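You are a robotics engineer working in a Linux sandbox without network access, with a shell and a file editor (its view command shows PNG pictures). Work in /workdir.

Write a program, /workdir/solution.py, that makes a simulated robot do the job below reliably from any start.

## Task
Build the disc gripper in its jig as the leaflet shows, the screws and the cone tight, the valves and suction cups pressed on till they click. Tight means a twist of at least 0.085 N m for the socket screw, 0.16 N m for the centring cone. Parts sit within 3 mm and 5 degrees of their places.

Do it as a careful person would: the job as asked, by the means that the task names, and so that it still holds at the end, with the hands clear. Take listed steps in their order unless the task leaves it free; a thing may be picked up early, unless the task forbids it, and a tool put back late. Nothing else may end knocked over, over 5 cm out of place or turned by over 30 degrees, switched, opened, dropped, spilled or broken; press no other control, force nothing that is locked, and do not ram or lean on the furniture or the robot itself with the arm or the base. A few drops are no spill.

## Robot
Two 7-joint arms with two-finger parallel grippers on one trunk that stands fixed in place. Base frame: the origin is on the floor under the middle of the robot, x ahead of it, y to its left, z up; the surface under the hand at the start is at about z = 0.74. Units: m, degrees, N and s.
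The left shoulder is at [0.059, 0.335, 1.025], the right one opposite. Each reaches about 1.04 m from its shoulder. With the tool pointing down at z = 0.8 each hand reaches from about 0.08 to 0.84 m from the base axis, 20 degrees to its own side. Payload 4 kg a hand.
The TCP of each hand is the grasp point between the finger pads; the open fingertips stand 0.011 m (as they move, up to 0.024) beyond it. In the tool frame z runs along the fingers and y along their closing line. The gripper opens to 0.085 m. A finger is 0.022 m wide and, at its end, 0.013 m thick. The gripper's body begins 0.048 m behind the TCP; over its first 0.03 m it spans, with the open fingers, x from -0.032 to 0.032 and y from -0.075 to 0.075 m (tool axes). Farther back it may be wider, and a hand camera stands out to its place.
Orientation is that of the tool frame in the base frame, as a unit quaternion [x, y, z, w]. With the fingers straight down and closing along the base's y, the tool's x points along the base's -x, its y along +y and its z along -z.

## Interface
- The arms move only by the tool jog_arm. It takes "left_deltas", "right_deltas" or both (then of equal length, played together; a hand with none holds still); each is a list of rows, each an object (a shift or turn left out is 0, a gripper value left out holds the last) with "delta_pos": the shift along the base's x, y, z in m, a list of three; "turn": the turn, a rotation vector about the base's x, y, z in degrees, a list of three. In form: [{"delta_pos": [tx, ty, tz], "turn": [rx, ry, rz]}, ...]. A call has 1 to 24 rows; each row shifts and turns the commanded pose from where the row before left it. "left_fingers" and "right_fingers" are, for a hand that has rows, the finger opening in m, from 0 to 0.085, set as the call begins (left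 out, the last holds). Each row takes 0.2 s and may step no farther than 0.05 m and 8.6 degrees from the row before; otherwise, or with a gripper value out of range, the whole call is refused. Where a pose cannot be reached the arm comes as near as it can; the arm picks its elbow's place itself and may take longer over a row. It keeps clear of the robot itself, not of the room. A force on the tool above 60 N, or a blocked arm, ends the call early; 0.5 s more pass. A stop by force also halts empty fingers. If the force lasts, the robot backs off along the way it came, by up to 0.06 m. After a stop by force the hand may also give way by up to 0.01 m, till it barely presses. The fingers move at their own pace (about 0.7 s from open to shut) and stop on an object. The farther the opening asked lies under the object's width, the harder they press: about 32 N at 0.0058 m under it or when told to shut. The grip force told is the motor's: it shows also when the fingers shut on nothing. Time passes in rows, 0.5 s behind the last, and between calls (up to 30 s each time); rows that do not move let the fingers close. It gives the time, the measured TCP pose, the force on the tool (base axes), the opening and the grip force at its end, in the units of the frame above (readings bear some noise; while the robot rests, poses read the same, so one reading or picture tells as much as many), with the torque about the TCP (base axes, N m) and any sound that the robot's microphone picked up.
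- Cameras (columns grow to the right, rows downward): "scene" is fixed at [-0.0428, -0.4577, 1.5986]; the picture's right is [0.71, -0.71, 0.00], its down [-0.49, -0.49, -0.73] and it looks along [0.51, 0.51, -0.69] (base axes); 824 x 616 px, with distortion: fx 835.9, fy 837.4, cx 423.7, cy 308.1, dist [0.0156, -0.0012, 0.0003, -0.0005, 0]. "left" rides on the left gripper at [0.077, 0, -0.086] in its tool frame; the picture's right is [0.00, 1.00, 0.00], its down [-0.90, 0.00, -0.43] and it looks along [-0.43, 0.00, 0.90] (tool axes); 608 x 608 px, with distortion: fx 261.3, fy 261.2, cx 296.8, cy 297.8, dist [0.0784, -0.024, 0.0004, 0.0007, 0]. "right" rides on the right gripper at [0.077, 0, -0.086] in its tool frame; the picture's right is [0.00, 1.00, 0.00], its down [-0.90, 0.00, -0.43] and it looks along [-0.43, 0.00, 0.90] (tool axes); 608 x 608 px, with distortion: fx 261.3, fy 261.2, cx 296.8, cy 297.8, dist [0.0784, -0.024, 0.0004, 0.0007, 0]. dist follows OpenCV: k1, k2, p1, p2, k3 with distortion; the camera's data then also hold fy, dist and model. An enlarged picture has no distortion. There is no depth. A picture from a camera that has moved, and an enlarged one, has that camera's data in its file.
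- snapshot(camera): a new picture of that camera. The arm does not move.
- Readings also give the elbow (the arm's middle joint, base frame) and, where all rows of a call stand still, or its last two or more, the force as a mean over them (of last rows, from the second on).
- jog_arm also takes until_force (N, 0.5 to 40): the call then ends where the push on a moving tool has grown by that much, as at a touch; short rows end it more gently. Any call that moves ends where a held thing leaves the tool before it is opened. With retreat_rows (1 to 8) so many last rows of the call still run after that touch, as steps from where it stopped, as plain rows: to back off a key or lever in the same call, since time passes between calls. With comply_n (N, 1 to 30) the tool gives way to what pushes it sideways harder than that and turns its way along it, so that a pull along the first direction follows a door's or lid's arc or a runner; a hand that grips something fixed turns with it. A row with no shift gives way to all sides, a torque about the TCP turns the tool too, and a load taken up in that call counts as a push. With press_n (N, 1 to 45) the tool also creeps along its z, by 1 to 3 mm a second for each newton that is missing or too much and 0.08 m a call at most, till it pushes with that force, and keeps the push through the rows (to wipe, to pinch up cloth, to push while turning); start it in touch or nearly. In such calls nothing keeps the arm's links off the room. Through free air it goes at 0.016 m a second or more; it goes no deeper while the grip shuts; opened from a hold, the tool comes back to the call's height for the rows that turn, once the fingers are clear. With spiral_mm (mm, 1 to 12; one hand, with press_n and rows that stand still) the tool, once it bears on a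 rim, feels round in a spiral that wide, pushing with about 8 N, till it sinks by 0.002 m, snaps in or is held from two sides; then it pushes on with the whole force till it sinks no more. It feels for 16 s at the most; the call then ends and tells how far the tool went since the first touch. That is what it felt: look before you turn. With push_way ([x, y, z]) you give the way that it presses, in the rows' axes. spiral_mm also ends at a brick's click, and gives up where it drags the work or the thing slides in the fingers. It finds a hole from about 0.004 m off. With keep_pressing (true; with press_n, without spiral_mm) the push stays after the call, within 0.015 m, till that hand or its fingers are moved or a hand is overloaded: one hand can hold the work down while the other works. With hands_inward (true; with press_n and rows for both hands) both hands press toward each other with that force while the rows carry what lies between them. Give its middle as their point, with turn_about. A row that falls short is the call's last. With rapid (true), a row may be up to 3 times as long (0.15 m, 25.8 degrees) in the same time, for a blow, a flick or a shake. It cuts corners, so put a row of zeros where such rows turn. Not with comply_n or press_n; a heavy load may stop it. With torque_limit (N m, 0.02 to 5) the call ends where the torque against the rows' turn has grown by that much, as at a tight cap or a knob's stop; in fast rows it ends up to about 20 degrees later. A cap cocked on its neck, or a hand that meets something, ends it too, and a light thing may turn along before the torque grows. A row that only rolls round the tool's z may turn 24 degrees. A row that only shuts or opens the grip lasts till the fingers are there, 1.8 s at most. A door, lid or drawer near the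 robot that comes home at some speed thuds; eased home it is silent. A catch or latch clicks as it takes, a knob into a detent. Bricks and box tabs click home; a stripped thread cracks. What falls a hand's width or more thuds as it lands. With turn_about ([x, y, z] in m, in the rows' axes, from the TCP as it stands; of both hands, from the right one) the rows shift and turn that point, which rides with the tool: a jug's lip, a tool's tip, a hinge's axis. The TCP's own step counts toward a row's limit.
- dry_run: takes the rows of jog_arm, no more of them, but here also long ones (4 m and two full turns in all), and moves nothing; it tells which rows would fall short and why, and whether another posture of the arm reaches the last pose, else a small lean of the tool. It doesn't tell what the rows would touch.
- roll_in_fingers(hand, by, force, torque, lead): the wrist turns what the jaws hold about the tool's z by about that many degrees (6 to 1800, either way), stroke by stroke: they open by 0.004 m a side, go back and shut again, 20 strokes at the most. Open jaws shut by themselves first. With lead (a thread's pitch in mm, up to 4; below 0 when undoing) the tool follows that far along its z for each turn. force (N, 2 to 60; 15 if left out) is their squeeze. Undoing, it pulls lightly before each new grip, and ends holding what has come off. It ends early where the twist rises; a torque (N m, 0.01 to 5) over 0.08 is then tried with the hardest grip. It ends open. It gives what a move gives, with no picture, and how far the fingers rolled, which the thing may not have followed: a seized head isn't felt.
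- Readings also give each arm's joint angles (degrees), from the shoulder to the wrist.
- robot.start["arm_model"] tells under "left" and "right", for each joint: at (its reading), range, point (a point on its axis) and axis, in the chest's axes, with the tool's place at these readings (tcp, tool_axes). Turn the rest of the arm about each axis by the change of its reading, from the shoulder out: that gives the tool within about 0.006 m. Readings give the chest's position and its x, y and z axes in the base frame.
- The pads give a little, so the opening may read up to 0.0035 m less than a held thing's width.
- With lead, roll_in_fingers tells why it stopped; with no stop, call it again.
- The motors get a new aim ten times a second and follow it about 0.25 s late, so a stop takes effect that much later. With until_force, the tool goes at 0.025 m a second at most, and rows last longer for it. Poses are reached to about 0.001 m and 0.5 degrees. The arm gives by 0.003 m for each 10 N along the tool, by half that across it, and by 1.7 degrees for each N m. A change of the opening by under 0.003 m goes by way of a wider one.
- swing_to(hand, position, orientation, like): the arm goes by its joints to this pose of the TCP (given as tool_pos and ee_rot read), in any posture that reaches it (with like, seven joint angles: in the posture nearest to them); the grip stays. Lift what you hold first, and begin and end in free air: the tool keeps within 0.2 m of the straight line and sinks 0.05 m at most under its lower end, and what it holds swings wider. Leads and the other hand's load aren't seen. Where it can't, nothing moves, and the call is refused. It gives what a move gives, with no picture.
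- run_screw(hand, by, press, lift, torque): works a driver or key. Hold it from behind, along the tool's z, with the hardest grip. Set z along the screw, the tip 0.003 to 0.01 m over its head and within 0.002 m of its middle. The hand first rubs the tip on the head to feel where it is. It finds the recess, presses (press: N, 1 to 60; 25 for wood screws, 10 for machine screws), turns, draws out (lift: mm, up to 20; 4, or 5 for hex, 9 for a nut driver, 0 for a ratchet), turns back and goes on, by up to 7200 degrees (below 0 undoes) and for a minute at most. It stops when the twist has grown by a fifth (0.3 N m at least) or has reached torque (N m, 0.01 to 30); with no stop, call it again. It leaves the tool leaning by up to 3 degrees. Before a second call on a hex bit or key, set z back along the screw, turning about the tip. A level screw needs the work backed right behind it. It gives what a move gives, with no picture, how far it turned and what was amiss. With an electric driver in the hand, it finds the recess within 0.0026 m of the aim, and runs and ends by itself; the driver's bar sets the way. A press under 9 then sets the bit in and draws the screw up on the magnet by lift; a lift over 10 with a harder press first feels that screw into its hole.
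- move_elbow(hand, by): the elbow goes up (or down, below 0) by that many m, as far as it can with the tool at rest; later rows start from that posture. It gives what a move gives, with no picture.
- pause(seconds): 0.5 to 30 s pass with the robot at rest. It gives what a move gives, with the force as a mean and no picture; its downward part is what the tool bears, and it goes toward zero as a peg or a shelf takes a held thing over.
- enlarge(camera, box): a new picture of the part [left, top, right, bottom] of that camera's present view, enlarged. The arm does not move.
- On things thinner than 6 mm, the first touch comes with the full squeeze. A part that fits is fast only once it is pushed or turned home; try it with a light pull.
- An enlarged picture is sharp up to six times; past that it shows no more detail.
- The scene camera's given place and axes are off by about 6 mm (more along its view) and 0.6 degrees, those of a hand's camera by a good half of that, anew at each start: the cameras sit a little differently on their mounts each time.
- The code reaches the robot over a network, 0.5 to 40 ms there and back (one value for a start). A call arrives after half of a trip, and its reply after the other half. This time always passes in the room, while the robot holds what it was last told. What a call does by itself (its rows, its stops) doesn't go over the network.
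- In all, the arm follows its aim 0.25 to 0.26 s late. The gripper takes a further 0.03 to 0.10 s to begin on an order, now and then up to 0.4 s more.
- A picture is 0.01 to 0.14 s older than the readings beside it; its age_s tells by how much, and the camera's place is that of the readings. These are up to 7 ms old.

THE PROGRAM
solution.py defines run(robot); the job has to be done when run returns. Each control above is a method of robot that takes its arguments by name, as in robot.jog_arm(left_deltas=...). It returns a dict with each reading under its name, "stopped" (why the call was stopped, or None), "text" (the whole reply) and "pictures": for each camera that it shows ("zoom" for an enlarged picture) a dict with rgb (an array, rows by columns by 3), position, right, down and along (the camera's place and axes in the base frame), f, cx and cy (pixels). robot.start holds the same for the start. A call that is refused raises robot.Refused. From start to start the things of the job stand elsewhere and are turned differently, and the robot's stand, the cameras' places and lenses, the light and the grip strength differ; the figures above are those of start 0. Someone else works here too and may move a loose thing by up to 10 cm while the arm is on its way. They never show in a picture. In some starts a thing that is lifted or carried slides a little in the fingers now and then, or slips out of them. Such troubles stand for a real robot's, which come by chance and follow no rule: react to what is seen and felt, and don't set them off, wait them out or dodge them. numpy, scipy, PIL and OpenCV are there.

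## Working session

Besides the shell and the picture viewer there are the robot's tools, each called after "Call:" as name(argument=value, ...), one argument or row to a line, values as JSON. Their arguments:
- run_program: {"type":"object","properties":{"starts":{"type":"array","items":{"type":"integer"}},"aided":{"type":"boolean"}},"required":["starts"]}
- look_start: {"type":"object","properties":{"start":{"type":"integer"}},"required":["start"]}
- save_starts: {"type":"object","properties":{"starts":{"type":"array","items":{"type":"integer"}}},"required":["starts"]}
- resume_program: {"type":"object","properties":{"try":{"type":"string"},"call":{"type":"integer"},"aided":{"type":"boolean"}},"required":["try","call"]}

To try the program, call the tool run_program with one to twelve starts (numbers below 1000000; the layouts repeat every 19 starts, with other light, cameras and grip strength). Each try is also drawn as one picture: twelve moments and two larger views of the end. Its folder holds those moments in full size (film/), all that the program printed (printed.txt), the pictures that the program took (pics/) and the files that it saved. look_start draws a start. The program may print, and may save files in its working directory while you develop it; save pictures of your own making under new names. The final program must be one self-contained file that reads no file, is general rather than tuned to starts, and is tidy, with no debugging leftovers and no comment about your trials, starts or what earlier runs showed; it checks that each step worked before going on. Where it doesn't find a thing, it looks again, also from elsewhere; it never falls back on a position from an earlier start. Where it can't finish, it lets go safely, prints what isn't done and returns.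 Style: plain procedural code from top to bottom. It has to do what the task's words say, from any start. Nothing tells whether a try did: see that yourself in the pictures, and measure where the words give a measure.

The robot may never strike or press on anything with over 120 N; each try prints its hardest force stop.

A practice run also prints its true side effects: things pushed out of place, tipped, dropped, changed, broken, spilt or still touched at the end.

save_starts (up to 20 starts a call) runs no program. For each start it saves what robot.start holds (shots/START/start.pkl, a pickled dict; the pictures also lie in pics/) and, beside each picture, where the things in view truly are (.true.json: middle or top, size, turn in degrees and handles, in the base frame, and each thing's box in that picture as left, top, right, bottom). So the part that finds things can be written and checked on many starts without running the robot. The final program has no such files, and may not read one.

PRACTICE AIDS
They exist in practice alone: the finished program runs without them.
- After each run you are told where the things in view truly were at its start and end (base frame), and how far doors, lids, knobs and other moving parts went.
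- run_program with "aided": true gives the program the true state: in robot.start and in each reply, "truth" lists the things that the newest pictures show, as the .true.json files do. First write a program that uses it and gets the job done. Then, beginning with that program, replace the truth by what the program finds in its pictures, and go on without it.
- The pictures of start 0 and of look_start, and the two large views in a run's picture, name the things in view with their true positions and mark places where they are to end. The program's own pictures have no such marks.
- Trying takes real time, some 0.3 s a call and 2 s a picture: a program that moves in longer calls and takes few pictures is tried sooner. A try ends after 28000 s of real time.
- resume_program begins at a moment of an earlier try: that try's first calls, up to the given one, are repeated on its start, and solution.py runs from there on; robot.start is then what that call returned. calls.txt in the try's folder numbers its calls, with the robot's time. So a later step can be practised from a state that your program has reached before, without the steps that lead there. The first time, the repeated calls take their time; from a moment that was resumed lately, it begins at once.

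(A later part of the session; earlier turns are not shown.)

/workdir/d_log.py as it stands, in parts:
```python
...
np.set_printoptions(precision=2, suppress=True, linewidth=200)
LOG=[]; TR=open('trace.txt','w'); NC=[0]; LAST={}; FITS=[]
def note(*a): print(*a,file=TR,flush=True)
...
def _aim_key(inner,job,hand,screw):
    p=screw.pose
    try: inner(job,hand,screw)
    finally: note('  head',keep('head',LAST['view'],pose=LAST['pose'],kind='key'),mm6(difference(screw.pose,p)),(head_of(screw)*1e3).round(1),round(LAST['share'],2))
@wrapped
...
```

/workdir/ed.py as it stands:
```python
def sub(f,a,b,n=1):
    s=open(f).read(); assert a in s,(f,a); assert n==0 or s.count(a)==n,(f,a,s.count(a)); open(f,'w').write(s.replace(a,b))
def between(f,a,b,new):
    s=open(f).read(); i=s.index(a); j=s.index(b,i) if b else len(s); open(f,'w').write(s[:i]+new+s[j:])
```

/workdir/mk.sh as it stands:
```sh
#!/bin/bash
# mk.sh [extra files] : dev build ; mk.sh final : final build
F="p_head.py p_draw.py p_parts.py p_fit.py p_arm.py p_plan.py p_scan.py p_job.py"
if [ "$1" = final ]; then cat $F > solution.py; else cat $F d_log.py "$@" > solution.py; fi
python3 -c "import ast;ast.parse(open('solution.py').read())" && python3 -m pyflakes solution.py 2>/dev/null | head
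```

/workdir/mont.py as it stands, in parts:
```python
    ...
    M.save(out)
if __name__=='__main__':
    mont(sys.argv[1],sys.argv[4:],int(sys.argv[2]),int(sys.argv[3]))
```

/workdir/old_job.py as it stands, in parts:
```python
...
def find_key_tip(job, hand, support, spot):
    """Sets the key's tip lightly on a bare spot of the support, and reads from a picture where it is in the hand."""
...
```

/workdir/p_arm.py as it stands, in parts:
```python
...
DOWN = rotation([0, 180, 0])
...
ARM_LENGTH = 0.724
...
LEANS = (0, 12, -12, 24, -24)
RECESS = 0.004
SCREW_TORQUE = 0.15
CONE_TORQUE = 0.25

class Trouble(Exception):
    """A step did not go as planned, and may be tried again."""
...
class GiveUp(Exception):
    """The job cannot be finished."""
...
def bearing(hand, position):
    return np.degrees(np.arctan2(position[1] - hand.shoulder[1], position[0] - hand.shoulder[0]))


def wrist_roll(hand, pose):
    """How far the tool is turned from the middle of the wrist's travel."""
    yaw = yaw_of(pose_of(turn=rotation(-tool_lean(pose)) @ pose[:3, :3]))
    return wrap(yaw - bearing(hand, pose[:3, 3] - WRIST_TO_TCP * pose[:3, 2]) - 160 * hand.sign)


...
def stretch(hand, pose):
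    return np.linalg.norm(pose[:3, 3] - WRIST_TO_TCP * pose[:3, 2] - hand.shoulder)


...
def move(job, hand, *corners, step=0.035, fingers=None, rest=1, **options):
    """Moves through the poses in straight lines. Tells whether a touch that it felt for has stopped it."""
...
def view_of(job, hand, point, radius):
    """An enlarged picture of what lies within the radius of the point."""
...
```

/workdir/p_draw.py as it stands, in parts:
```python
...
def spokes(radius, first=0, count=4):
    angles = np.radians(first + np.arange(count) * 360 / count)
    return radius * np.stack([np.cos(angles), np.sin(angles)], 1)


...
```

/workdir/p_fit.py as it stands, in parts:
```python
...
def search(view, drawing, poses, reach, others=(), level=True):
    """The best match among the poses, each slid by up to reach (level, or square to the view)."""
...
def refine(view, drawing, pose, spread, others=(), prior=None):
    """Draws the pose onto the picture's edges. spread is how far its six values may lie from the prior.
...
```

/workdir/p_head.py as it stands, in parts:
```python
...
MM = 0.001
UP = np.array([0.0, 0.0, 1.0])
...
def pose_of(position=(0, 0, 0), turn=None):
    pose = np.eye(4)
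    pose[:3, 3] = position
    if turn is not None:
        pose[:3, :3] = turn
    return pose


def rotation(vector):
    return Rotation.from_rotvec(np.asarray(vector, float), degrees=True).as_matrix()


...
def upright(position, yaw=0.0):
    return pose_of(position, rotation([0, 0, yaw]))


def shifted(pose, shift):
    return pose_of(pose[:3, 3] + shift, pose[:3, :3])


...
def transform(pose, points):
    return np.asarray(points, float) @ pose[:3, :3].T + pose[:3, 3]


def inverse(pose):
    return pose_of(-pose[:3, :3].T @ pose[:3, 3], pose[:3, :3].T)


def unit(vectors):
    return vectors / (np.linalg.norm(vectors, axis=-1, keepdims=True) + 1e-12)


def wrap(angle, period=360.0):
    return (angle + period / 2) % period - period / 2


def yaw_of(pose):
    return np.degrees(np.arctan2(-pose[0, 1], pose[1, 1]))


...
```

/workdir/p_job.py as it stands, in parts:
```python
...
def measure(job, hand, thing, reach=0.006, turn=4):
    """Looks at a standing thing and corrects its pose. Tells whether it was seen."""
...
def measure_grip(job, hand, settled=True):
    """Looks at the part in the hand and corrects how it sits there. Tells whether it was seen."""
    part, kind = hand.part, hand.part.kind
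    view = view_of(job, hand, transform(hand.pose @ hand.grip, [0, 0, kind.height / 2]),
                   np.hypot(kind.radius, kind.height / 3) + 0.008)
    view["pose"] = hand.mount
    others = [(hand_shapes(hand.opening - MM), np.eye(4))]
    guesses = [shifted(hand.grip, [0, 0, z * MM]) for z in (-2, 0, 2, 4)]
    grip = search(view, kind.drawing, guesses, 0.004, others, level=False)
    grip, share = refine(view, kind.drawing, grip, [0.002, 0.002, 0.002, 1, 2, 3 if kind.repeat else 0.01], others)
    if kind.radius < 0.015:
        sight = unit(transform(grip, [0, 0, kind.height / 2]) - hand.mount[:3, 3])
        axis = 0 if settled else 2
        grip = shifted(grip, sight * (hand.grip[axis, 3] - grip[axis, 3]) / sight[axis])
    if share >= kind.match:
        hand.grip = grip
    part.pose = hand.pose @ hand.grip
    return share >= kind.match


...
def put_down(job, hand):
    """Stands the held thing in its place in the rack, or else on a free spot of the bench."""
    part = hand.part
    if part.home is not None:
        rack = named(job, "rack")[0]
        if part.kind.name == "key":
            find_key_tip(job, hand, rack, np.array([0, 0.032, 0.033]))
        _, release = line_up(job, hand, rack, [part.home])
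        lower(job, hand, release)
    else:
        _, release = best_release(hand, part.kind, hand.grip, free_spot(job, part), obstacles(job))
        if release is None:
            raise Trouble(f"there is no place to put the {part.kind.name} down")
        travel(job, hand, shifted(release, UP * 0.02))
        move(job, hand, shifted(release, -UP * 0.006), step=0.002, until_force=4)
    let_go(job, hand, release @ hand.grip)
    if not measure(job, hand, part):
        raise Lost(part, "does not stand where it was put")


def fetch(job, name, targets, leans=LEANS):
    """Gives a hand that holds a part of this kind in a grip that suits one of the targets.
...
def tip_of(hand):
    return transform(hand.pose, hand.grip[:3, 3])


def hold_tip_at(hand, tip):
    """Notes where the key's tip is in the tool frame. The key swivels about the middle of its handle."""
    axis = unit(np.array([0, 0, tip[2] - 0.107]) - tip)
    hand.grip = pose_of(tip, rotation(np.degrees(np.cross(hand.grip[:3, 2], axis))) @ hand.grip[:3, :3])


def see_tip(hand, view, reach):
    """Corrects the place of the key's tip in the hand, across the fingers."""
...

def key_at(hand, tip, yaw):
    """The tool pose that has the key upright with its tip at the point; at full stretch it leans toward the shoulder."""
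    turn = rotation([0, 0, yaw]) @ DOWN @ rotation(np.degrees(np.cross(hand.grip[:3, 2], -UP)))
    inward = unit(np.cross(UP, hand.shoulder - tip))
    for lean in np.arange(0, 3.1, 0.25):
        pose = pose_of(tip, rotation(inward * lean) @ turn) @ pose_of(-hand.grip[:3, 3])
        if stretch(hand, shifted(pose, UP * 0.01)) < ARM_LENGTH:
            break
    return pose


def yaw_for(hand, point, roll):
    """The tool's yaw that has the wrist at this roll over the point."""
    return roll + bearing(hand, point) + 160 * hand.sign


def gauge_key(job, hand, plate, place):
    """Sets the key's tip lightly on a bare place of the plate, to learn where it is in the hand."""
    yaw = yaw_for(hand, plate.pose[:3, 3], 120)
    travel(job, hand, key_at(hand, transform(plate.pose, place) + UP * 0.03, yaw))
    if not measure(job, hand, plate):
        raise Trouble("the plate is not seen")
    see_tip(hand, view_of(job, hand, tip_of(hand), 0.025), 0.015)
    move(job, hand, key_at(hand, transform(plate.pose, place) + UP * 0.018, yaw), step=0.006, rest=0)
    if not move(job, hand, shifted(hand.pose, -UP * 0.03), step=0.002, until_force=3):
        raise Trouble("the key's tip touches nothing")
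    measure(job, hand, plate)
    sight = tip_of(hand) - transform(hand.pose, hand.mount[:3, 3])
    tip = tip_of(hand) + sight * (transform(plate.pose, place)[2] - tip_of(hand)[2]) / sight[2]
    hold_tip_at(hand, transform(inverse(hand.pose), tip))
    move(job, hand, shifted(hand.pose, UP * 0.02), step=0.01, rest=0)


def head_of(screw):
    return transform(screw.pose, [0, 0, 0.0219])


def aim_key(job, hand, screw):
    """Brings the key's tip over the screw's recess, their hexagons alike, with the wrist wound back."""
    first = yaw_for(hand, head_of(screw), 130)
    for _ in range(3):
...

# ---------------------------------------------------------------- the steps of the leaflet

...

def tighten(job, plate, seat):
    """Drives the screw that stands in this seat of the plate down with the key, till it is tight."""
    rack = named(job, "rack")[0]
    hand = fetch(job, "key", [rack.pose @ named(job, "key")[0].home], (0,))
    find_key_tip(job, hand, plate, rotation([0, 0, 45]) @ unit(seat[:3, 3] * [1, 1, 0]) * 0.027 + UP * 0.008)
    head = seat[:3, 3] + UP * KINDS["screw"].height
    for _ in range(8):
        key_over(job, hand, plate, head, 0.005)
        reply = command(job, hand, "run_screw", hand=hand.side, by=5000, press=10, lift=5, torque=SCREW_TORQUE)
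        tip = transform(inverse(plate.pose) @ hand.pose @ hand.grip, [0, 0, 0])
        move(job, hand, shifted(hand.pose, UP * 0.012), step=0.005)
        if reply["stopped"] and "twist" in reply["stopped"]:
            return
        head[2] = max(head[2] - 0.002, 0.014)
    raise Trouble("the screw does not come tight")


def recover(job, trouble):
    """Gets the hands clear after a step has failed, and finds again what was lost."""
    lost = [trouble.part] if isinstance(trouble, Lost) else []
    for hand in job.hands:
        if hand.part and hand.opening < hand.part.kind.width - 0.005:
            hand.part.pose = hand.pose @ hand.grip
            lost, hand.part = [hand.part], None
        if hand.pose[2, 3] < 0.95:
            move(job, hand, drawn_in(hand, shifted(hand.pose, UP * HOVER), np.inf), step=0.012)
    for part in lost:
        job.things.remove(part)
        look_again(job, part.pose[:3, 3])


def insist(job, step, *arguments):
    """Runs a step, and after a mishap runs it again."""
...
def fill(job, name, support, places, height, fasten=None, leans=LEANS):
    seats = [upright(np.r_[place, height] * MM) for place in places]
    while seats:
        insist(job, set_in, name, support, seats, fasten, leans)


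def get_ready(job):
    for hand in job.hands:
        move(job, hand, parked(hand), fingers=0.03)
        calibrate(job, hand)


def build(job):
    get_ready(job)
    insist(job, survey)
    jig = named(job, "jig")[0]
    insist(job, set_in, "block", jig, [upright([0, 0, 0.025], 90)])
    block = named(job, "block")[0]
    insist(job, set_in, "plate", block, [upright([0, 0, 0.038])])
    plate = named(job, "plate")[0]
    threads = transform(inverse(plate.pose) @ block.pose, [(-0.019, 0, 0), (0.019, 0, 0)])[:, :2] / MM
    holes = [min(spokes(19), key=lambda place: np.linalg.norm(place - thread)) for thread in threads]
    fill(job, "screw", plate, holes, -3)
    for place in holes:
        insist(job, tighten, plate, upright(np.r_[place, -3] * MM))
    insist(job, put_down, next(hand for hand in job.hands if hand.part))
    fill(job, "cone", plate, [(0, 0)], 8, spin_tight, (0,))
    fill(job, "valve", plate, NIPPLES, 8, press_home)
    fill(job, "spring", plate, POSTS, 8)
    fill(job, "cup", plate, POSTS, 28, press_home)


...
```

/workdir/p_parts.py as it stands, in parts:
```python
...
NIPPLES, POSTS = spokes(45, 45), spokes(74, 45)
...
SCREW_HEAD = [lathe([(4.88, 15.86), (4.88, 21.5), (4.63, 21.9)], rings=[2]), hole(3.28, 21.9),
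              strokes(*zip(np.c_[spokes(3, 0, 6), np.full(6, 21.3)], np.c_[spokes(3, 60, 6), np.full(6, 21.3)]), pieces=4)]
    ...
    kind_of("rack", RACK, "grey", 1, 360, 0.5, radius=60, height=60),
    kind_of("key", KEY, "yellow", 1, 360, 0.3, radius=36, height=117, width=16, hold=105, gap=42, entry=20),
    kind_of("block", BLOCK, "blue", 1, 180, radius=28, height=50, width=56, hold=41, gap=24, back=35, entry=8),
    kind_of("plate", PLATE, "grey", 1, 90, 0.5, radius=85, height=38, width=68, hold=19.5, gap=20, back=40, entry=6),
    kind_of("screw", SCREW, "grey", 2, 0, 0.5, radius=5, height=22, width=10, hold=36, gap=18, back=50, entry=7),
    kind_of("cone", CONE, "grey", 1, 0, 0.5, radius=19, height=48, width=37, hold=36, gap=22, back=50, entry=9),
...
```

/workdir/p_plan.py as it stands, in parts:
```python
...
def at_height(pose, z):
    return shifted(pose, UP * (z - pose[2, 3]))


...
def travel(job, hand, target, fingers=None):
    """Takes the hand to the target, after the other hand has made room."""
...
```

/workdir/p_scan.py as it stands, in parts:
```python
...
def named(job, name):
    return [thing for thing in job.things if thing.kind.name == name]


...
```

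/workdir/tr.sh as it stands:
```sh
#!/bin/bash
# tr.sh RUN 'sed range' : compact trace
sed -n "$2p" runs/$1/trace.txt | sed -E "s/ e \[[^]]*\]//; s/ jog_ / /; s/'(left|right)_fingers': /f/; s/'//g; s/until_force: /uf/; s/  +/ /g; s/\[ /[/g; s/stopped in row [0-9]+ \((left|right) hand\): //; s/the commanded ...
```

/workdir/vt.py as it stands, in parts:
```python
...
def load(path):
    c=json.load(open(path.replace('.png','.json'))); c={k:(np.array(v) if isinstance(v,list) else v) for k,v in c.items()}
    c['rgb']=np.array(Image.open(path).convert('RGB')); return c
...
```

```bash
cd /workdir
python3 - <<'E'
import pickle
d=pickle.load(open('shots/0/start.pkl','rb'))
for s in ('left','right'): print([(j['at'],j['range']) for j in d['arm_model'][s]['joints']] if 'joints' in d['arm_model'][s] else d['arm_model'][s])
from ed import *
between('p_job.py','def key_at','# ---------------------------------------------------------------- the steps','''def key_at(hand, tip, yaw):
    """The tool pose that has the key upright with its tip at the point; at full stretch it leans toward the shoulder."""
    turn = rotation([0, 0, yaw]) @ DOWN @ rotation(np.degrees(np.cross(hand.grip[:3, 2], -UP)))
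    inward = unit(np.cross(UP, hand.shoulder - tip))
    for lean in np.arange(0, 8, 0.25):
        pose = pose_of(tip, rotation(inward * lean) @ turn) @ pose_of(-hand.grip[:3, 3])
        if stretch(hand, shifted(pose, UP * 0.01)) < ARM_LENGTH:
            break
    return pose


def yaw_for(hand, point, roll):
    """The tool's yaw that has the wrist at this roll over the point."""
    return roll + bearing(hand, point) + 160 * hand.sign


def gauge_key(job, hand, plate, screw):
    """Sets the key's tip lightly on a bare place of the plate beside the screw, to learn where it is in the hand."""
    outward = unit(transform(inverse(plate.pose), screw.pose[:3, 3]) * [1, 1, 0])
    place = rotation([0, 0, 45]) @ outward * 0.029 + UP * 0.008
    yaw = yaw_for(hand, plate.pose[:3, 3], 120)
    travel(job, hand, key_at(hand, transform(plate.pose, place) + UP * 0.03, yaw))
    if not measure(job, hand, plate):
        raise Trouble("the plate is not seen")
    see_tip(hand, view_of(job, hand, tip_of(hand), 0.025), 0.015)
    move(job, hand, key_at(hand, transform(plate.pose, place) + UP * 0.02, yaw), step=0.006, rest=0)
    if not move(job, hand, key_at(hand, transform(plate.pose, place) - UP * 0.012, yaw), step=0.002, until_force=4):
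        raise Trouble("the key's tip touches nothing")
    measure(job, hand, plate)
    see_tip(hand, view_of(job, hand, tip_of(hand), 0.025), 0.004)
    sight = tip_of(hand) - transform(hand.pose, hand.mount[:3, 3])
    tip = tip_of(hand) + sight * (transform(plate.pose, place)[2] - tip_of(hand)[2]) / sight[2]
    hold_tip_at(hand, transform(inverse(hand.pose), tip))
    move(job, hand, key_at(hand, tip + UP * 0.02, yaw), step=0.01, rest=0)


def head_of(screw):
    return transform(screw.pose, [0, 0, 0.0219])


def aim_key(job, hand, screw):
    """Gives the tool's yaw in which key and recess are alike, with the wrist wound back, after a look at both."""
    first = yaw_for(hand, head_of(screw), 130)
    for _ in range(3):
        yaw = first + wrap(yaw_of(screw.pose) + 30 - first, 60)
        move(job, hand, key_at(hand, head_of(screw) + UP * 0.004, yaw) @ pose_of([-0.008, 0, 0]), step=0.01, rest=2)
        view, before = view_of(job, hand, head_of(screw), 0.02), tip_of(hand)
        see_tip(hand, view, 0.006)
        if np.linalg.norm(tip_of(hand) - before) > 0.0015:
            raise Trouble("the key has shifted in the fingers")
        guesses = [screw.pose @ upright([0, 0, 0], turn) for turn in range(-30, 30, 3)]
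        pose, share = refine(view, SCREW_HEAD, search(view, SCREW_HEAD, guesses, 0.004), [0.001, 0.001, 1e-5, 0.3, 0.3, 8])
        if share < 0.5:
            raise Trouble("the screw's head is not seen")
        screw.pose = upright(transform(pose, [0, 0, 0.0219]) - UP * 0.0219, yaw_of(pose))
        twist = wrap(yaw_of(pose) + 30 - yaw, 60)
        if abs(twist) < 12:
            break
    return yaw + twist


def engage(job, hand, screw):
    """Puts the key's tip into the screw's recess. How hard it then bears tells whether it went in."""
    for _ in range(5):
        yaw = aim_key(job, hand, screw)
        over = key_at(hand, head_of(screw) + UP * 0.002, yaw)
        move(job, hand, over, step=0.004)
        move(job, hand, shifted(hand.pose, -UP * (0.002 + RECESS + 2 * GIVE)), step=0.0015, rest=4)
        push = job.reply[hand.side + "_force"][2]
        if push < 6:
            screw.pose = shifted(screw.pose, UP * (push - 2) * GIVE / 2)
            return
        move(job, hand, shifted(hand.pose, UP * 0.009), step=0.003, rest=0)
    raise Trouble("the key finds no recess")


def turn_key(job, hand, angle, **options):
    """Turns the key about its shaft and follows the thread. Tells whether the twist has stopped it."""
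    tip, axis = tip_of(hand), (hand.pose @ hand.grip)[:3, 2]
    poses = [pose_of(tip + axis * LEAD * turn / 360, rotation(axis * turn)) @ pose_of(-tip) @ hand.pose
             for turn in np.linspace(0, angle, int(abs(angle) / 7.5) + 2)[1:]]
    return move(job, hand, *poses, **options)


def pull_up(job, hand):
    """Turns the key on by small steps. Tells whether the screw has come tight."""
    for _ in range(14):
        if wrist_roll(hand, hand.pose) > -165:
            turn_key(job, hand, -2.5, rest=3)
            if job.reply[hand.side + "_wrist_torque"][2] >= SCREW_TORQUE:
                return True
    return False


''')
between('p_job.py','def tighten','def recover','''def tighten(job, plate, screw):
    """Drives the screw down with the key, stroke by stroke, till it is tight."""
    hand = fetch(job, "key", [named(job, "key")[0].pose], (0,))
    gauge_key(job, hand, plate, screw)
    for _ in range(14):
        engage(job, hand, screw)
        start = wrist_roll(hand, hand.pose)
        tight = turn_key(job, hand, -150 - start, torque_limit=0.1) and pull_up(job, hand)
        turned = wrist_roll(hand, hand.pose) - start
        screw.pose = screw.pose @ upright(UP * LEAD * turned / 360, turned)
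        screw.pose = at_height(screw.pose, max(screw.pose[2, 3], plate.pose[2, 3] - 0.0085))
        turn_key(job, hand, 4, rest=0)
        move(job, hand, shifted(hand.pose, UP * 0.01), step=0.003, rest=0)
        if tight:
            if screw.pose[2, 3] > plate.pose[2, 3] - 0.005:
                raise GiveUp("a screw has seized before its head is down")
            return
    raise Trouble("the screw does not come tight")


def return_key(job, plate):
    hand = fetch(job, "key", [named(job, "key")[0].pose], (0,))
    gauge_key(job, hand, plate, named(job, "screw")[0])
    put_down(job, hand)


''')
sub('p_job.py','''        if part.kind.name == "key":
            find_key_tip(job, hand, rack, np.array([0, 0.032, 0.033]))
''','')
between('p_job.py','def build','def run','''def mount_plate(job):
    jig = named(job, "jig")[0]
    insist(job, set_in, "block", jig, [upright([0, 0, 0.025], 90)])
    block = named(job, "block")[0]
    insist(job, set_in, "plate", block, [upright([0, 0, 0.038])])
    plate = named(job, "plate")[0]
    threads = transform(inverse(plate.pose) @ block.pose, [(-0.019, 0, 0), (0.019, 0, 0)])[:, :2] / MM
    holes = [min(spokes(19), key=lambda place: np.linalg.norm(place - thread)) for thread in threads]
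    fill(job, "screw", plate, holes, -1.7)


def screw_down(job):
    plate = named(job, "plate")[0]
    for screw in named(job, "screw"):
        insist(job, tighten, plate, screw)
    insist(job, return_key, plate)


def fit_out(job):
    plate = named(job, "plate")[0]
    fill(job, "cone", plate, [(0, 0)], 8, spin_tight, (0,))
    fill(job, "valve", plate, NIPPLES, 8, press_home)
    fill(job, "spring", plate, POSTS, 8)
    fill(job, "cup", plate, POSTS, 28, press_home)


def build(job):
    get_ready(job)
    insist(job, survey)
    mount_plate(job)
    screw_down(job)
    fit_out(job)


''')
sub('p_arm.py','RECESS = 0.004\nSCREW_TORQUE = 0.15\n','GIVE = 0.00055\nRECESS = 0.0043\nLEAD = 0.001\nSCREW_TORQUE = 0.16\n')
sub('p_parts.py','width=16, hold=105, gap=42','width=16, hold=101, gap=55')
sub('p_parts.py','"grey", 2, 0, 0.5,','"grey", 2, 0, 0.35,')
sub('p_job.py','for z in (-2, 0, 2, 4)]','for z in range(-2, 12, 2)]')
sub('d_log.py','''    try: inner(job,hand,screw)
    finally: note('  head\'''','''    try: return inner(job,hand,screw)
    finally: note('  head\'''')
E
./mk.sh
```

```text
Traceback (most recent call last):
  File "<stdin>", line 3, in <module>
KeyError: 'arm_model'
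```

Call:
run_program(
  starts=[10,7],
)

```text
start 10: the program crashed; ended at 227 s after 103 calls; force stops 0; side effects: grip key is still touched; picture: runs/023_start10/film.png
truly, at the start (base frame, m): wrist block middle [0.476, 0.162, 0.765], turned -93.0 degrees; cross plate middle [0.592, -0.03, 0.759], turned 10.0 degrees; coil spring middle [0.379, 0.167, 0.751], turned 126.0 degrees; coil spring middle [0.569, 0.106, 0.751], turned 91.0 degrees; coil spring middle [0.45, -0.183, 0.751], turned 14.0 degrees; coil spring middle [0.357, -0.048, 0.751], turned -161.0 degrees; socket screw middle [0.588, -0.17, 0.775], turned -90.0 degrees; socket screw middle [0.588, -0.21, 0.775], turned -90.0 degrees; centring cone middle [0.497, -0.145, 0.764], turned 86.0 degrees; red air valve middle [0.442, 0.311, 0.752], turned -28.0 degrees; red air valve middle [0.398, 0.005, 0.752], turned -98.0 degrees; red air valve middle [0.511, 0.254, 0.752], turned 5.0 degrees; red air valve middle [0.315, 0.116, 0.752], turned 109.0 degrees; suction cup middle [0.341, -0.169, 0.751], turned -125.0 degrees; suction cup middle [0.39, 0.089, 0.751], turned -171.0 degrees; suction cup middle [0.397, -0.174, 0.751], turned -63.0 degrees
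truly, at the end (base frame, m): wrist block middle [0.468, 0.02, 0.79], turned -90.0 degrees; cross plate middle [0.468, 0.02, 0.822], turned 0.0 degrees; coil spring middle [0.379, 0.167, 0.751], turned 126.0 degrees; coil spring middle [0.569, 0.106, 0.751], turned 91.0 degrees; coil spring middle [0.45, -0.183, 0.751], turned 14.0 degrees; coil spring middle [0.357, -0.048, 0.751], turned -161.0 degrees; socket screw middle [0.468, 0.001, 0.811], turned -106.0 degrees; socket screw middle [0.468, 0.039, 0.811], turned 46.0 degrees; centring cone middle [0.497, -0.145, 0.764], turned 86.0 degrees; red air valve middle [0.442, 0.311, 0.752], turned -28.0 degrees; red air valve middle [0.398, 0.005, 0.752], turned -98.0 degrees; red air valve middle [0.511, 0.254, 0.752], turned 5.0 degrees; red air valve middle [0.315, 0.116, 0.752], turned 109.0 degrees; suction cup middle [0.341, -0.169, 0.751], turned -125.0 degrees; suction cup middle [0.39, 0.089, 0.751], turned -171.0 degrees; suction cup middle [0.397, -0.174, 0.751], turned -63.0 degrees
Traceback (most recent call last):
  File "solution.py", line 1411, in run
    try: _run(robot)
         ~~~~^^^^^^^
  File "solution.py", line 1333, in run
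    build(job)
    ~~~~~^^^^^
  File "solution.py", line 1320, in build
    insist(job, tighten, plate, upright(np.r_[place, -3] * MM))
    ~~~~~~^^^^^^^^^^^^^^^^^^^^^^^^^^^^^^^^^^^^^^^^^^^^^^^^^^^^^
  File "solution.py", line 1289, in insist
    return step(job, *arguments)
  File "solution.py", line 1349, in <lambda>
    inner=globals()[f.__name__[1:]]; globals()[f.__name__[1:]]=lambda *a,**k:f(inner,*a,**k)
                                                                             ~^^^^^^^^^^^^^^
  File "solution.py", line 1425, in _tighten
    return inner(job,*a)
  File "solution.py", line 1258, in tighten
    find_key_tip(job, hand, plate, rotation([0, 0, 45]) @ unit(seat[:3, 3] * [1, 1, 0]) * 0.027 + UP * 0.008)
    ^^^^^^^^^^^^
NameError: name 'find_key_tip' is not defined

start 7: the program crashed; ended at 227 s after 103 calls; force stops 0; side effects: grip key is still touched; picture: runs/023_start7/film.png
truly, at the start (base frame, m): wrist block middle [0.606, 0.345, 0.765], turned -121.0 degrees; cross plate middle [0.765, -0.036, 0.759], turned 1.0 degrees; coil spring middle [0.569, -0.184, 0.751], turned 152.0 degrees; coil spring middle [0.577, -0.503, 0.751], turned 171.0 degrees; coil spring middle [0.485, -0.055, 0.751], turned 125.0 degrees; coil spring middle [0.542, -0.134, 0.751], turned 138.0 degrees; socket screw middle [0.738, -0.27, 0.775], turned -90.0 degrees; socket screw middle [0.738, -0.31, 0.775], turned -90.0 degrees; centring cone middle [0.691, 0.101, 0.764], turned -142.0 degrees; red air valve middle [0.487, 0.237, 0.752], turned -90.0 degrees; red air valve middle [0.74, 0.094, 0.752], turned 5.0 degrees; red air valve middle [0.615, 0.098, 0.752], turned -98.0 degrees; red air valve middle [0.588, 0.264, 0.752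], turned 24.0 degrees; suction cup middle [0.532, -0.293, 0.751], turned -23.0 degrees; suction cup middle [0.735, -0.2, 0.751], turned -128.0 degrees; suction cup middle [0.585, -0.407, 0.751], turned 30.0 degrees
truly, at the end (base frame, m): wrist block middle [0.618, -0.08, 0.79], turned -90.0 degrees; cross plate middle [0.619, -0.08, 0.822], turned -89.0 degrees; coil spring middle [0.569, -0.184, 0.751], turned 152.0 degrees; coil spring middle [0.577, -0.503, 0.751], turned 171.0 degrees; coil spring middle [0.485, -0.055, 0.751], turned 125.0 degrees; coil spring middle [0.542, -0.134, 0.751], turned 138.0 degrees; socket screw middle [0.618, -0.061, 0.811], turned 75.0 degrees; socket screw middle [0.618, -0.099, 0.811], turned -134.0 degrees; centring cone middle [0.691, 0.101, 0.764], turned -142.0 degrees; red air valve middle [0.487, 0.237, 0.752], turned -90.0 degrees; red air valve middle [0.74, 0.094, 0.752], turned 5.0 degrees; red air valve middle [0.615, 0.098, 0.752], turned -98.0 degrees; red air valve middle [0.588, 0.264, 0.752], turned 24.0 degrees; suction cup middle [0.532, -0.293, 0.751], turned -23.0 degrees; suction cup middle [0.735, -0.2, 0.751], turned -128.0 degrees; suction cup middle [0.585, -0.407, 0.751], turned 30.0 degrees
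Traceback (most recent call last):
  File "solution.py", line 1411, in run
    try: _run(robot)
         ~~~~^^^^^^^
  File "solution.py", line 1333, in run
    build(job)
    ~~~~~^^^^^
  File "solution.py", line 1320, in build
    insist(job, tighten, plate, upright(np.r_[place, -3] * MM))
    ~~~~~~^^^^^^^^^^^^^^^^^^^^^^^^^^^^^^^^^^^^^^^^^^^^^^^^^^^^^
  File "solution.py", line 1289, in insist
    return step(job, *arguments)
  File "solution.py", line 1349, in <lambda>
    inner=globals()[f.__name__[1:]]; globals()[f.__name__[1:]]=lambda *a,**k:f(inner,*a,**k)
                                                                             ~^^^^^^^^^^^^^^
  File "solution.py", line 1425, in _tighten
    return inner(job,*a)
  File "solution.py", line 1258, in tighten
    find_key_tip(job, hand, plate, rotation([0, 0, 45]) @ unit(seat[:3, 3] * [1, 1, 0]) * 0.027 + UP * 0.008)
    ^^^^^^^^^^^^
NameError: name 'find_key_tip' is not defined
```

```bash
cd /workdir && ls -t /tmp/bash_jobs.$UID | head -3; d=$(ls -t /tmp/bash_jobs.$UID | sed -n 2p); ls -la /tmp/bash_jobs.$UID/$d; python3 -m pyflakes --version
```

```text
9e4bd6b596f8
total 12
drwx------ 3 agent agent 4096 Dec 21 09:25 .
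drwxrwxrwt 4 root  root  4096 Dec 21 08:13 ..
drwx------ 2 agent agent 4096 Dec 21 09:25 9e4bd6b596f8
python3.13: No module named pyflakes
```

```bash
cd /workdir && cat > lint.py <<'E'
import ast,sys,builtins,symtable
s=open('solution.py').read(); t=symtable.symtable(s,'s','exec'); top={x.get_name() for x in t.get_symbols() if x.is_assigned() or x.is_imported() or x.is_namespace()}
used=set()
def walk(tb):
    for x in tb.get_symbols():
        if x.is_referenced() and (x.is_global() or tb is t):
            used.add(x.get_name())
            if x.get_name() not in top and not hasattr(builtins,x.get_name()): print('UNDEFINED',x.get_name(),'in',tb.get_name())
        if tb is not t and x.is_local() and not x.is_referenced() and not x.is_parameter() and x.get_name()!='_' and not any(c.lookup(x.get_name()).is_free() for c in tb.get_children() if x.get_name() in c.get_identifiers()) and len(sys.argv)>1: print('unused local',x.get_name(),tb.get_name())
    for c in tb.get_children(): walk(c)
walk(t)
if len(sys.argv)>1:
    print('unused:',sorted(top-used-{'run'})); print('long:',[i+1 for i,l in enumerate(s.split('\n')) if len(l)>120], 'lines',s.count('\n'))
exec(compile(s.replace("open('trace.txt','w')","open('/dev/null','w')"),'s','exec'),{'__name__':'__main__'}); print('build ok')
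E
sed -i '$d' mk.sh; echo 'if [ "$1" = final ]; then python3 lint.py f; else python3 lint.py; fi' >> mk.sh
python3 - <<'E'
from ed import *
between('p_job.py','def key_at','# ---------------------------------------------------------------- the steps','''def key_at(hand, tip, yaw):
    """The tool pose that has the key upright with its tip at the point; at full stretch it leans toward the shoulder."""
    turn = rotation([0, 0, yaw]) @ DOWN @ rotation(np.degrees(np.cross(hand.grip[:3, 2], -UP)))
    inward = unit(np.cross(UP, hand.shoulder - tip))
    for lean in np.arange(0, 8, 0.25):
        pose = pose_of(tip, rotation(inward * lean) @ turn) @ pose_of(-hand.grip[:3, 3])
        if stretch(hand, shifted(pose, UP * 0.01)) < ARM_LENGTH:
            break
    return pose


def yaw_for(hand, point, roll):
    """The tool's yaw that has the wrist at this roll over the point."""
    return roll + bearing(hand, point) + 160 * hand.sign


def gauge_key(job, hand, plate, screw):
    """Sets the key's tip lightly on a bare place of the plate beside the screw, to learn where it is in the hand."""
    outward = unit(transform(inverse(plate.pose), screw.pose[:3, 3]) * [1, 1, 0])
    place = rotation([0, 0, 45]) @ outward * 0.029 + UP * 0.008
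    yaw = yaw_for(hand, plate.pose[:3, 3], 120)
    travel(job, hand, key_at(hand, transform(plate.pose, place) + UP * 0.03, yaw))
    if not measure(job, hand, plate):
        raise Trouble("the plate is not seen")
    see_tip(hand, view_of(job, hand, tip_of(hand), 0.025), 0.015)
    move(job, hand, key_at(hand, transform(plate.pose, place) + UP * 0.02, yaw), step=0.006, rest=0)
    if not move(job, hand, key_at(hand, transform(plate.pose, place) - UP * 0.012, yaw), step=0.002, until_force=4):
        raise Trouble("the key's tip touches nothing")
    measure(job, hand, plate)
    sight = tip_of(hand) - transform(hand.pose, hand.mount[:3, 3])
    tip = tip_of(hand) + sight * (transform(plate.pose, place)[2] - tip_of(hand)[2]) / sight[2]
    hold_tip_at(hand, transform(inverse(hand.pose), tip))
    move(job, hand, key_at(hand, tip + UP * 0.02, yaw), step=0.01, rest=0)


def head_of(screw):
    return transform(screw.pose, [0, 0, 0.0219])


def aim_key(job, hand, screw):
    """Looks at key and recess. Gives the tool's yaw in which they are alike, with the wrist wound back."""
    first = yaw_for(hand, head_of(screw), 130)
    for _ in range(3):
        yaw = first + wrap(yaw_of(screw.pose) + 30 - first, 60)
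        move(job, hand, key_at(hand, head_of(screw) + UP * 0.004, yaw) @ pose_of([-0.008, 0, 0]), step=0.01, rest=2)
        view, before = view_of(job, hand, head_of(screw), 0.02), tip_of(hand)
        see_tip(hand, view, 0.006)
        if np.linalg.norm(tip_of(hand) - before) > 0.0015:
            raise Trouble("the key has shifted in the fingers")
        guesses = [screw.pose @ upright([0, 0, 0], turn) for turn in range(-30, 30, 3)]
        pose, share = refine(view, SCREW_HEAD, search(view, SCREW_HEAD, guesses, 0.004), [0.001, 0.001, 1e-5, 0.3, 0.3, 8])
        if share < 0.5:
            raise Trouble("the screw's head is not seen")
        screw.pose = upright(transform(pose, [0, 0, 0.0219]) - UP * 0.0219, yaw_of(pose))
        twist = wrap(yaw_of(pose) + 30 - yaw, 60)
        if abs(twist) < 12:
            break
    return yaw + twist


def engage(job, hand, screw):
    """Puts the key's tip into the screw's recess. How hard it then bears tells whether it went in."""
    for _ in range(5):
        yaw = aim_key(job, hand, screw)
        move(job, hand, key_at(hand, head_of(screw) + UP * 0.002, yaw), step=0.004)
        move(job, hand, shifted(hand.pose, -UP * (0.002 + RECESS + 2 * GIVE)), step=0.0015, rest=4)
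        push = job.reply[hand.side + "_force"][2]
        if push < 6:
            screw.pose = shifted(screw.pose, UP * (push - 2) * GIVE / 2)
            return
        move(job, hand, shifted(hand.pose, UP * 0.009), step=0.003, rest=0)
    raise Trouble("the key finds no recess")


def turn_key(job, hand, angle, **options):
    """Turns the key about its shaft and follows the thread. Tells whether the twist has stopped it."""
    tip, axis = tip_of(hand), (hand.pose @ hand.grip)[:3, 2]
    poses = [pose_of(tip + axis * LEAD * turn / 360, rotation(axis * turn)) @ pose_of(-tip) @ hand.pose
             for turn in np.linspace(0, angle, int(abs(angle) / 7.5) + 2)[1:]]
    return move(job, hand, *poses, **options)


def pull_up(job, hand):
    """Turns the key on by small steps. Tells whether the screw has come tight."""
    for _ in range(14):
        if wrist_roll(hand, hand.pose) > -165:
            turn_key(job, hand, -2.5, rest=3)
            if job.reply[hand.side + "_wrist_torque"][2] >= SCREW_TORQUE:
                return True
    return False


''')
between('p_job.py','def tighten','def recover','''def tighten(job, plate, screw):
    """Drives the screw down with the key, stroke by stroke, till it is tight."""
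    hand = fetch(job, "key", [named(job, "key")[0].pose], (0,))
    gauge_key(job, hand, plate, screw)
    for _ in range(14):
        engage(job, hand, screw)
        start = wrist_roll(hand, hand.pose)
        tight = turn_key(job, hand, -150 - start, torque_limit=0.1) and pull_up(job, hand)
        turned = wrist_roll(hand, hand.pose) - start
        screw.pose = screw.pose @ upright(UP * LEAD * turned / 360, turned)
        screw.pose = at_height(screw.pose, max(screw.pose[2, 3], plate.pose[2, 3] - 0.0085))
        turn_key(job, hand, 4, rest=0)
        move(job, hand, shifted(hand.pose, UP * 0.01), step=0.003, rest=0)
        if tight:
            if screw.pose[2, 3] > plate.pose[2, 3] - 0.005:
                raise GiveUp("a screw has seized before its head is down")
            return
    raise Trouble("the screw does not come tight")


def return_key(job, plate):
    hand = fetch(job, "key", [named(job, "key")[0].pose], (0,))
    gauge_key(job, hand, plate, named(job, "screw")[0])
    put_down(job, hand)


''')
sub('p_job.py','''        if part.kind.name == "key":
            find_key_tip(job, hand, rack, np.array([0, 0.032, 0.033]))
''','')
between('p_job.py','def build','def run','''def mount_plate(job):
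    jig = named(job, "jig")[0]
    insist(job, set_in, "block", jig, [upright([0, 0, 0.025], 90)])
    block = named(job, "block")[0]
    insist(job, set_in, "plate", block, [upright([0, 0, 0.038])])
    plate = named(job, "plate")[0]
    threads = transform(inverse(plate.pose) @ block.pose, [(-0.019, 0, 0), (0.019, 0, 0)])[:, :2] / MM
    holes = [min(spokes(19), key=lambda place: np.linalg.norm(place - thread)) for thread in threads]
    fill(job, "screw", plate, holes, -1.7)


def screw_down(job):
    plate = named(job, "plate")[0]
    for screw in named(job, "screw"):
        insist(job, tighten, plate, screw)
    insist(job, return_key, plate)


def fit_out(job):
    plate = named(job, "plate")[0]
    fill(job, "cone", plate, [(0, 0)], 8, spin_tight, (0,))
    fill(job, "valve", plate, NIPPLES, 8, press_home)
    fill(job, "spring", plate, POSTS, 8)
    fill(job, "cup", plate, POSTS, 28, press_home)


def build(job):
    get_ready(job)
    insist(job, survey)
    mount_plate(job)
    screw_down(job)
    fit_out(job)


''')
sub('p_arm.py','RECESS = 0.004\nSCREW_TORQUE = 0.15\n','GIVE = 0.00055\nRECESS = 0.0043\nLEAD = 0.001\nSCREW_TORQUE = 0.16\n')
sub('p_parts.py','width=16, hold=105, gap=42','width=16, hold=101, gap=55')
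sub('p_parts.py','"grey", 2, 0, 0.5,','"grey", 2, 0, 0.35,')
sub('p_job.py','for z in (-2, 0, 2, 4)]','for z in range(-2, 12, 2)]')
sub('d_log.py','''    try: inner(job,hand,screw)
    finally: note('  head\'''','''    try: return inner(job,hand,screw)
    finally: note('  head\'''')
print('edited')
E
./mk.sh
```

```text
edited
UNDEFINED STATE in restore
build ok
```

Call:
run_program(
  starts=[10,7],
)

```text
start 10: the program ran to its end; ended at 758 s after 341 calls; force stops 0; side effects: grip key is still touched; picture: runs/024_start10/film.png
truly, at the start (base frame, m): wrist block middle [0.476, 0.162, 0.765], turned -93.0 degrees; cross plate middle [0.592, -0.03, 0.759], turned 10.0 degrees; coil spring middle [0.379, 0.167, 0.751], turned 126.0 degrees; coil spring middle [0.569, 0.106, 0.751], turned 91.0 degrees; coil spring middle [0.45, -0.183, 0.751], turned 14.0 degrees; coil spring middle [0.357, -0.048, 0.751], turned -161.0 degrees; socket screw middle [0.588, -0.17, 0.775], turned -90.0 degrees; socket screw middle [0.588, -0.21, 0.775], turned -90.0 degrees; centring cone middle [0.497, -0.145, 0.764], turned 86.0 degrees; red air valve middle [0.442, 0.311, 0.752], turned -28.0 degrees; red air valve middle [0.398, 0.005, 0.752], turned -98.0 degrees; red air valve middle [0.511, 0.254, 0.752], turned 5.0 degrees; red air valve middle [0.315, 0.116, 0.752], turned 109.0 degrees; suction cup middle [0.341, -0.169, 0.751], turned -125.0 degrees; suction cup middle [0.39, 0.089, 0.751], turned -171.0 degrees; suction cup middle [0.397, -0.174, 0.751], turned -63.0 degrees
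truly, at the end (base frame, m): wrist block middle [0.468, 0.02, 0.79], turned -90.0 degrees; cross plate middle [0.468, 0.02, 0.822], turned 0.0 degrees; coil spring middle [0.379, 0.167, 0.751], turned 126.0 degrees; coil spring middle [0.569, 0.106, 0.751], turned 91.0 degrees; coil spring middle [0.45, -0.183, 0.751], turned 14.0 degrees; coil spring middle [0.357, -0.048, 0.751], turned -161.0 degrees; socket screw middle [0.468, 0.001, 0.809], turned -23.0 degrees; socket screw middle [0.468, 0.039, 0.805], turned 25.0 degrees; centring cone middle [0.497, -0.145, 0.764], turned 86.0 degrees; red air valve middle [0.442, 0.311, 0.752], turned -28.0 degrees; red air valve middle [0.398, 0.005, 0.752], turned -98.0 degrees; red air valve middle [0.511, 0.254, 0.752], turned 5.0 degrees; red air valve middle [0.315, 0.116, 0.752], turned 109.0 degrees; suction cup middle [0.341, -0.169, 0.751], turned -125.0 degrees; suction cup middle [0.39, 0.089, 0.751], turned -171.0 degrees; suction cup middle [0.397, -0.174, 0.751], turned -63.0 degrees
the key has shifted in the fingers
the screw's head is not seen
the screw's head is not seen
the key has shifted in the fingers
the key has shifted in the fingers
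the key has shifted in the fingers
the key has shifted in the fingers
the screw's head is not seen
Not finished: a step keeps failing

start 7: the program ran to its end; ended at 1494 s after 604 calls; force stops 0; side effects: none; picture: runs/024_start7/film.png
truly, at the start (base frame, m): wrist block middle [0.606, 0.345, 0.765], turned -121.0 degrees; cross plate middle [0.765, -0.036, 0.759], turned 1.0 degrees; coil spring middle [0.569, -0.184, 0.751], turned 152.0 degrees; coil spring middle [0.577, -0.503, 0.751], turned 171.0 degrees; coil spring middle [0.485, -0.055, 0.751], turned 125.0 degrees; coil spring middle [0.542, -0.134, 0.751], turned 138.0 degrees; socket screw middle [0.738, -0.27, 0.775], turned -90.0 degrees; socket screw middle [0.738, -0.31, 0.775], turned -90.0 degrees; centring cone middle [0.691, 0.101, 0.764], turned -142.0 degrees; red air valve middle [0.487, 0.237, 0.752], turned -90.0 degrees; red air valve middle [0.74, 0.094, 0.752], turned 5.0 degrees; red air valve middle [0.615, 0.098, 0.752], turned -98.0 degrees; red air valve middle [0.588, 0.264, 0.752], turned 24.0 degrees; suction cup middle [0.532, -0.293, 0.751], turned -23.0 degrees; suction cup middle [0.735, -0.2, 0.751], turned -128.0 degrees; suction cup middle [0.585, -0.407, 0.751], turned 30.0 degrees
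truly, at the end (base frame, m): wrist block middle [0.618, -0.08, 0.79], turned -90.0 degrees; cross plate middle [0.618, -0.079, 0.822], turned -90.0 degrees; coil spring middle [0.566, -0.027, 0.821], turned 46.0 degrees; coil spring middle [0.67, -0.131, 0.821], turned 168.0 degrees; coil spring middle [0.67, -0.027, 0.821], turned 53.0 degrees; coil spring middle [0.566, -0.131, 0.821], turned -177.0 degrees; socket screw middle [0.618, -0.099, 0.805], turned -80.0 degrees; socket screw middle [0.618, -0.061, 0.805], turned 24.0 degrees; centring cone middle [0.618, -0.079, 0.835], turned 52.0 degrees; red air valve middle [0.587, -0.047, 0.823], turned -105.0 degrees; red air valve middle [0.65, -0.111, 0.823], turned 6.0 degrees; red air valve middle [0.65, -0.047, 0.823], turned 127.0 degrees; red air valve middle [0.587, -0.111, 0.823], turned 22.0 degrees; suction cup middle [0.671, -0.027, 0.844], turned 65.0 degrees; suction cup middle [0.566, -0.132, 0.844], turned -175.0 degrees; suction cup middle [0.566, -0.027, 0.844], turned 30.0 degrees
the key has shifted in the fingers
the key has shifted in the fingers
the screw's head is not seen
the key has shifted in the fingers
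```

View /workdir/runs/024_start7/film.png

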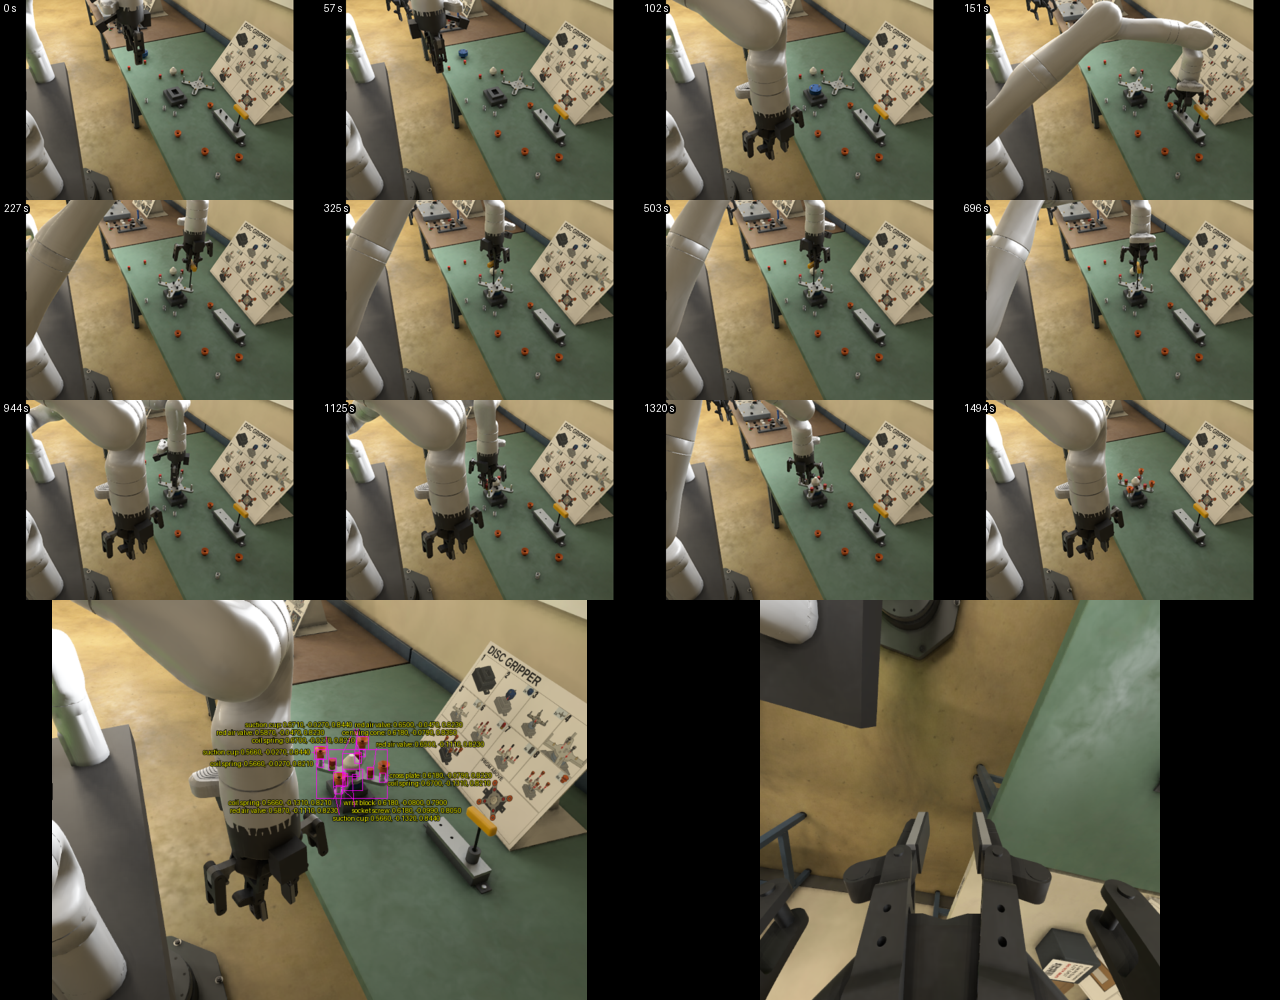

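```bash
cd /workdir; W=170 ./tr.sh 024_start7 '/CHECKPOINT cup/,$' | sed -E 's/^#[0-9]+ //' | grep -E "==|measure cup|grip|depth|press|uf4|snap" | head -50
```

```text
== cup (right, 50.0, 12.2, 0) 1.2
 measure cup 154 [-1.1 0.6 -1.1 -0. -0. 0. ] [531.6 -292.1 740. ] 0.95 
 grip cup 155 [-0.5 0.2 0. -0.7 -0.1 0. ] [-0.3 0.2 28.7] 0.93 
 grip cup 156 [0. -0. 0. 0. 0. 0.] [-0.3 0.2 28.8] 0.93 
1369.7 r {uf4} [670.6 -26. 860.3] y-135 F [-0.2, -0.8, 1.5] o 0.0249 20.5 [TOUCH]
 depth [0. 0. 1.2 -0. -0. -0. ]
1371.9 r {press_n: 12} [672.8 -23.4 856.7] y-135 F [2.9, 2.0, 11.1] o 0.0249 20.6 [heard: snap]
 depth [2.2 2.6 -2.3 0.3 -0.8 0. ]
 measure cup 158 [1.2 -1.7 2.1 0.1 -0.1 -0. ] [670.5 -28.7 830. ] 0.97 
== cup (right, 50.0, 11.9, 0) 0.6
 measure cup 159 [-1.8 -0.1 0.1 -0. -0. -0. ] [584. -406.3 740. ] 0.95 
 grip cup 160 [0.1 0.1 0. -0.7 0.2 0. ] [-0.3 0.1 29.6] 0.9 
 grip cup 161 [0. -0. -0.2 0.1 -0.2 0. ] [0.1 0.1 28.7] 0.93 
1407.8 r {uf4} [565.8 -27.6 865.5] y-225 F [0.0, 0.3, -0.3] o 0.0239 20.7 [TOUCH]
1413.1 r {press_n: 8, spiral_mm: 3} [564.4 -24. 857.5] y-225 F [0.4, -1.8, 1.8] o 0.0239 20.8 [went: [-0.0013, 0.0007, -0.002], heard: snap, it sank and bears again,
 depth [-1.4 3.6 -1.6 -0. -0. 0.1]
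 depth [-1.4 3.6 -1.6 -0. -0. 0.1]
 measure cup 163 [-0.4 -0.5 1.3 -0.1 -0.1 -0. ] [565.2 -27.5 830.4] 0.95 
== cup (right, 24.5, 12.5, 0) 0.4
 measure cup 164 [-0.7 0.6 -1.5 0. -0.1 0. ] [682.7 -473.3 740. ] 0.95 
 grip cup 165 [-1.2 -1.1 0. 3.8 0.3 0. ] [-0.6 -1.1 28.1] 0.91 
 grip cup 166 [0. 0. 0.2 -0.1 0.1 0. ] [-1.2 -1.1 29.1] 0.91 
1447.3 r {uf4} [670.3 -133.9 861.6] y-225 F [0.8, 1.2, 0.7] o 0.025 21.8 [TOUCH]
 depth [0. 0. 2.9 0. -0. 0. ]
1449.4 r {press_n: 12} [673.9 -135.4 857.1] y-226 F [2.6, -1.9, 10.4] o 0.025 21.3 [heard: snap]
 depth [3.6 -1.5 -1.6 0. -0.7 -0.1]
 measure cup 168 [1.3 3.3 1.8 -0.1 -0.1 0. ] [669.4 -129.5 829.5] 0.8 
== cup (right, 18.3, 13.9, 0) 0.2
 measure cup 169 [-0.1 -0.6 -0.2 0.1 -0. -0. ] [735.6 -199. 740. ] 0.96 
 grip cup 170 [0.6 0. 0. -0.1 0.2 0. ] [0.2 0. 29.6] 0.95 
 grip cup 171 [0. -0. 0. 0. 0. -0.] [0.1 0. 29.7] 0.95 
1483.0 r {uf4} [565.2 -132.1 863. ] y-135 F [0.2, 0.4, 1.7] o 0.0245 20.7 [TOUCH]
 depth [0. 0. 3.7 0. -0. -0. ]
1485.2 r {press_n: 12} [563.7 -135. 858.5] y-135 F [-5.2, -4.5, 11.0] o 0.0245 20.9 [heard: snap]
 depth [-1.5 -2.9 -0.8 -0.1 -0.2 -0.2]
 measure cup 173 [0. -0.5 1.4 0.1 -0. 0. ] [565. -132.8 830.3] 0.96 
```

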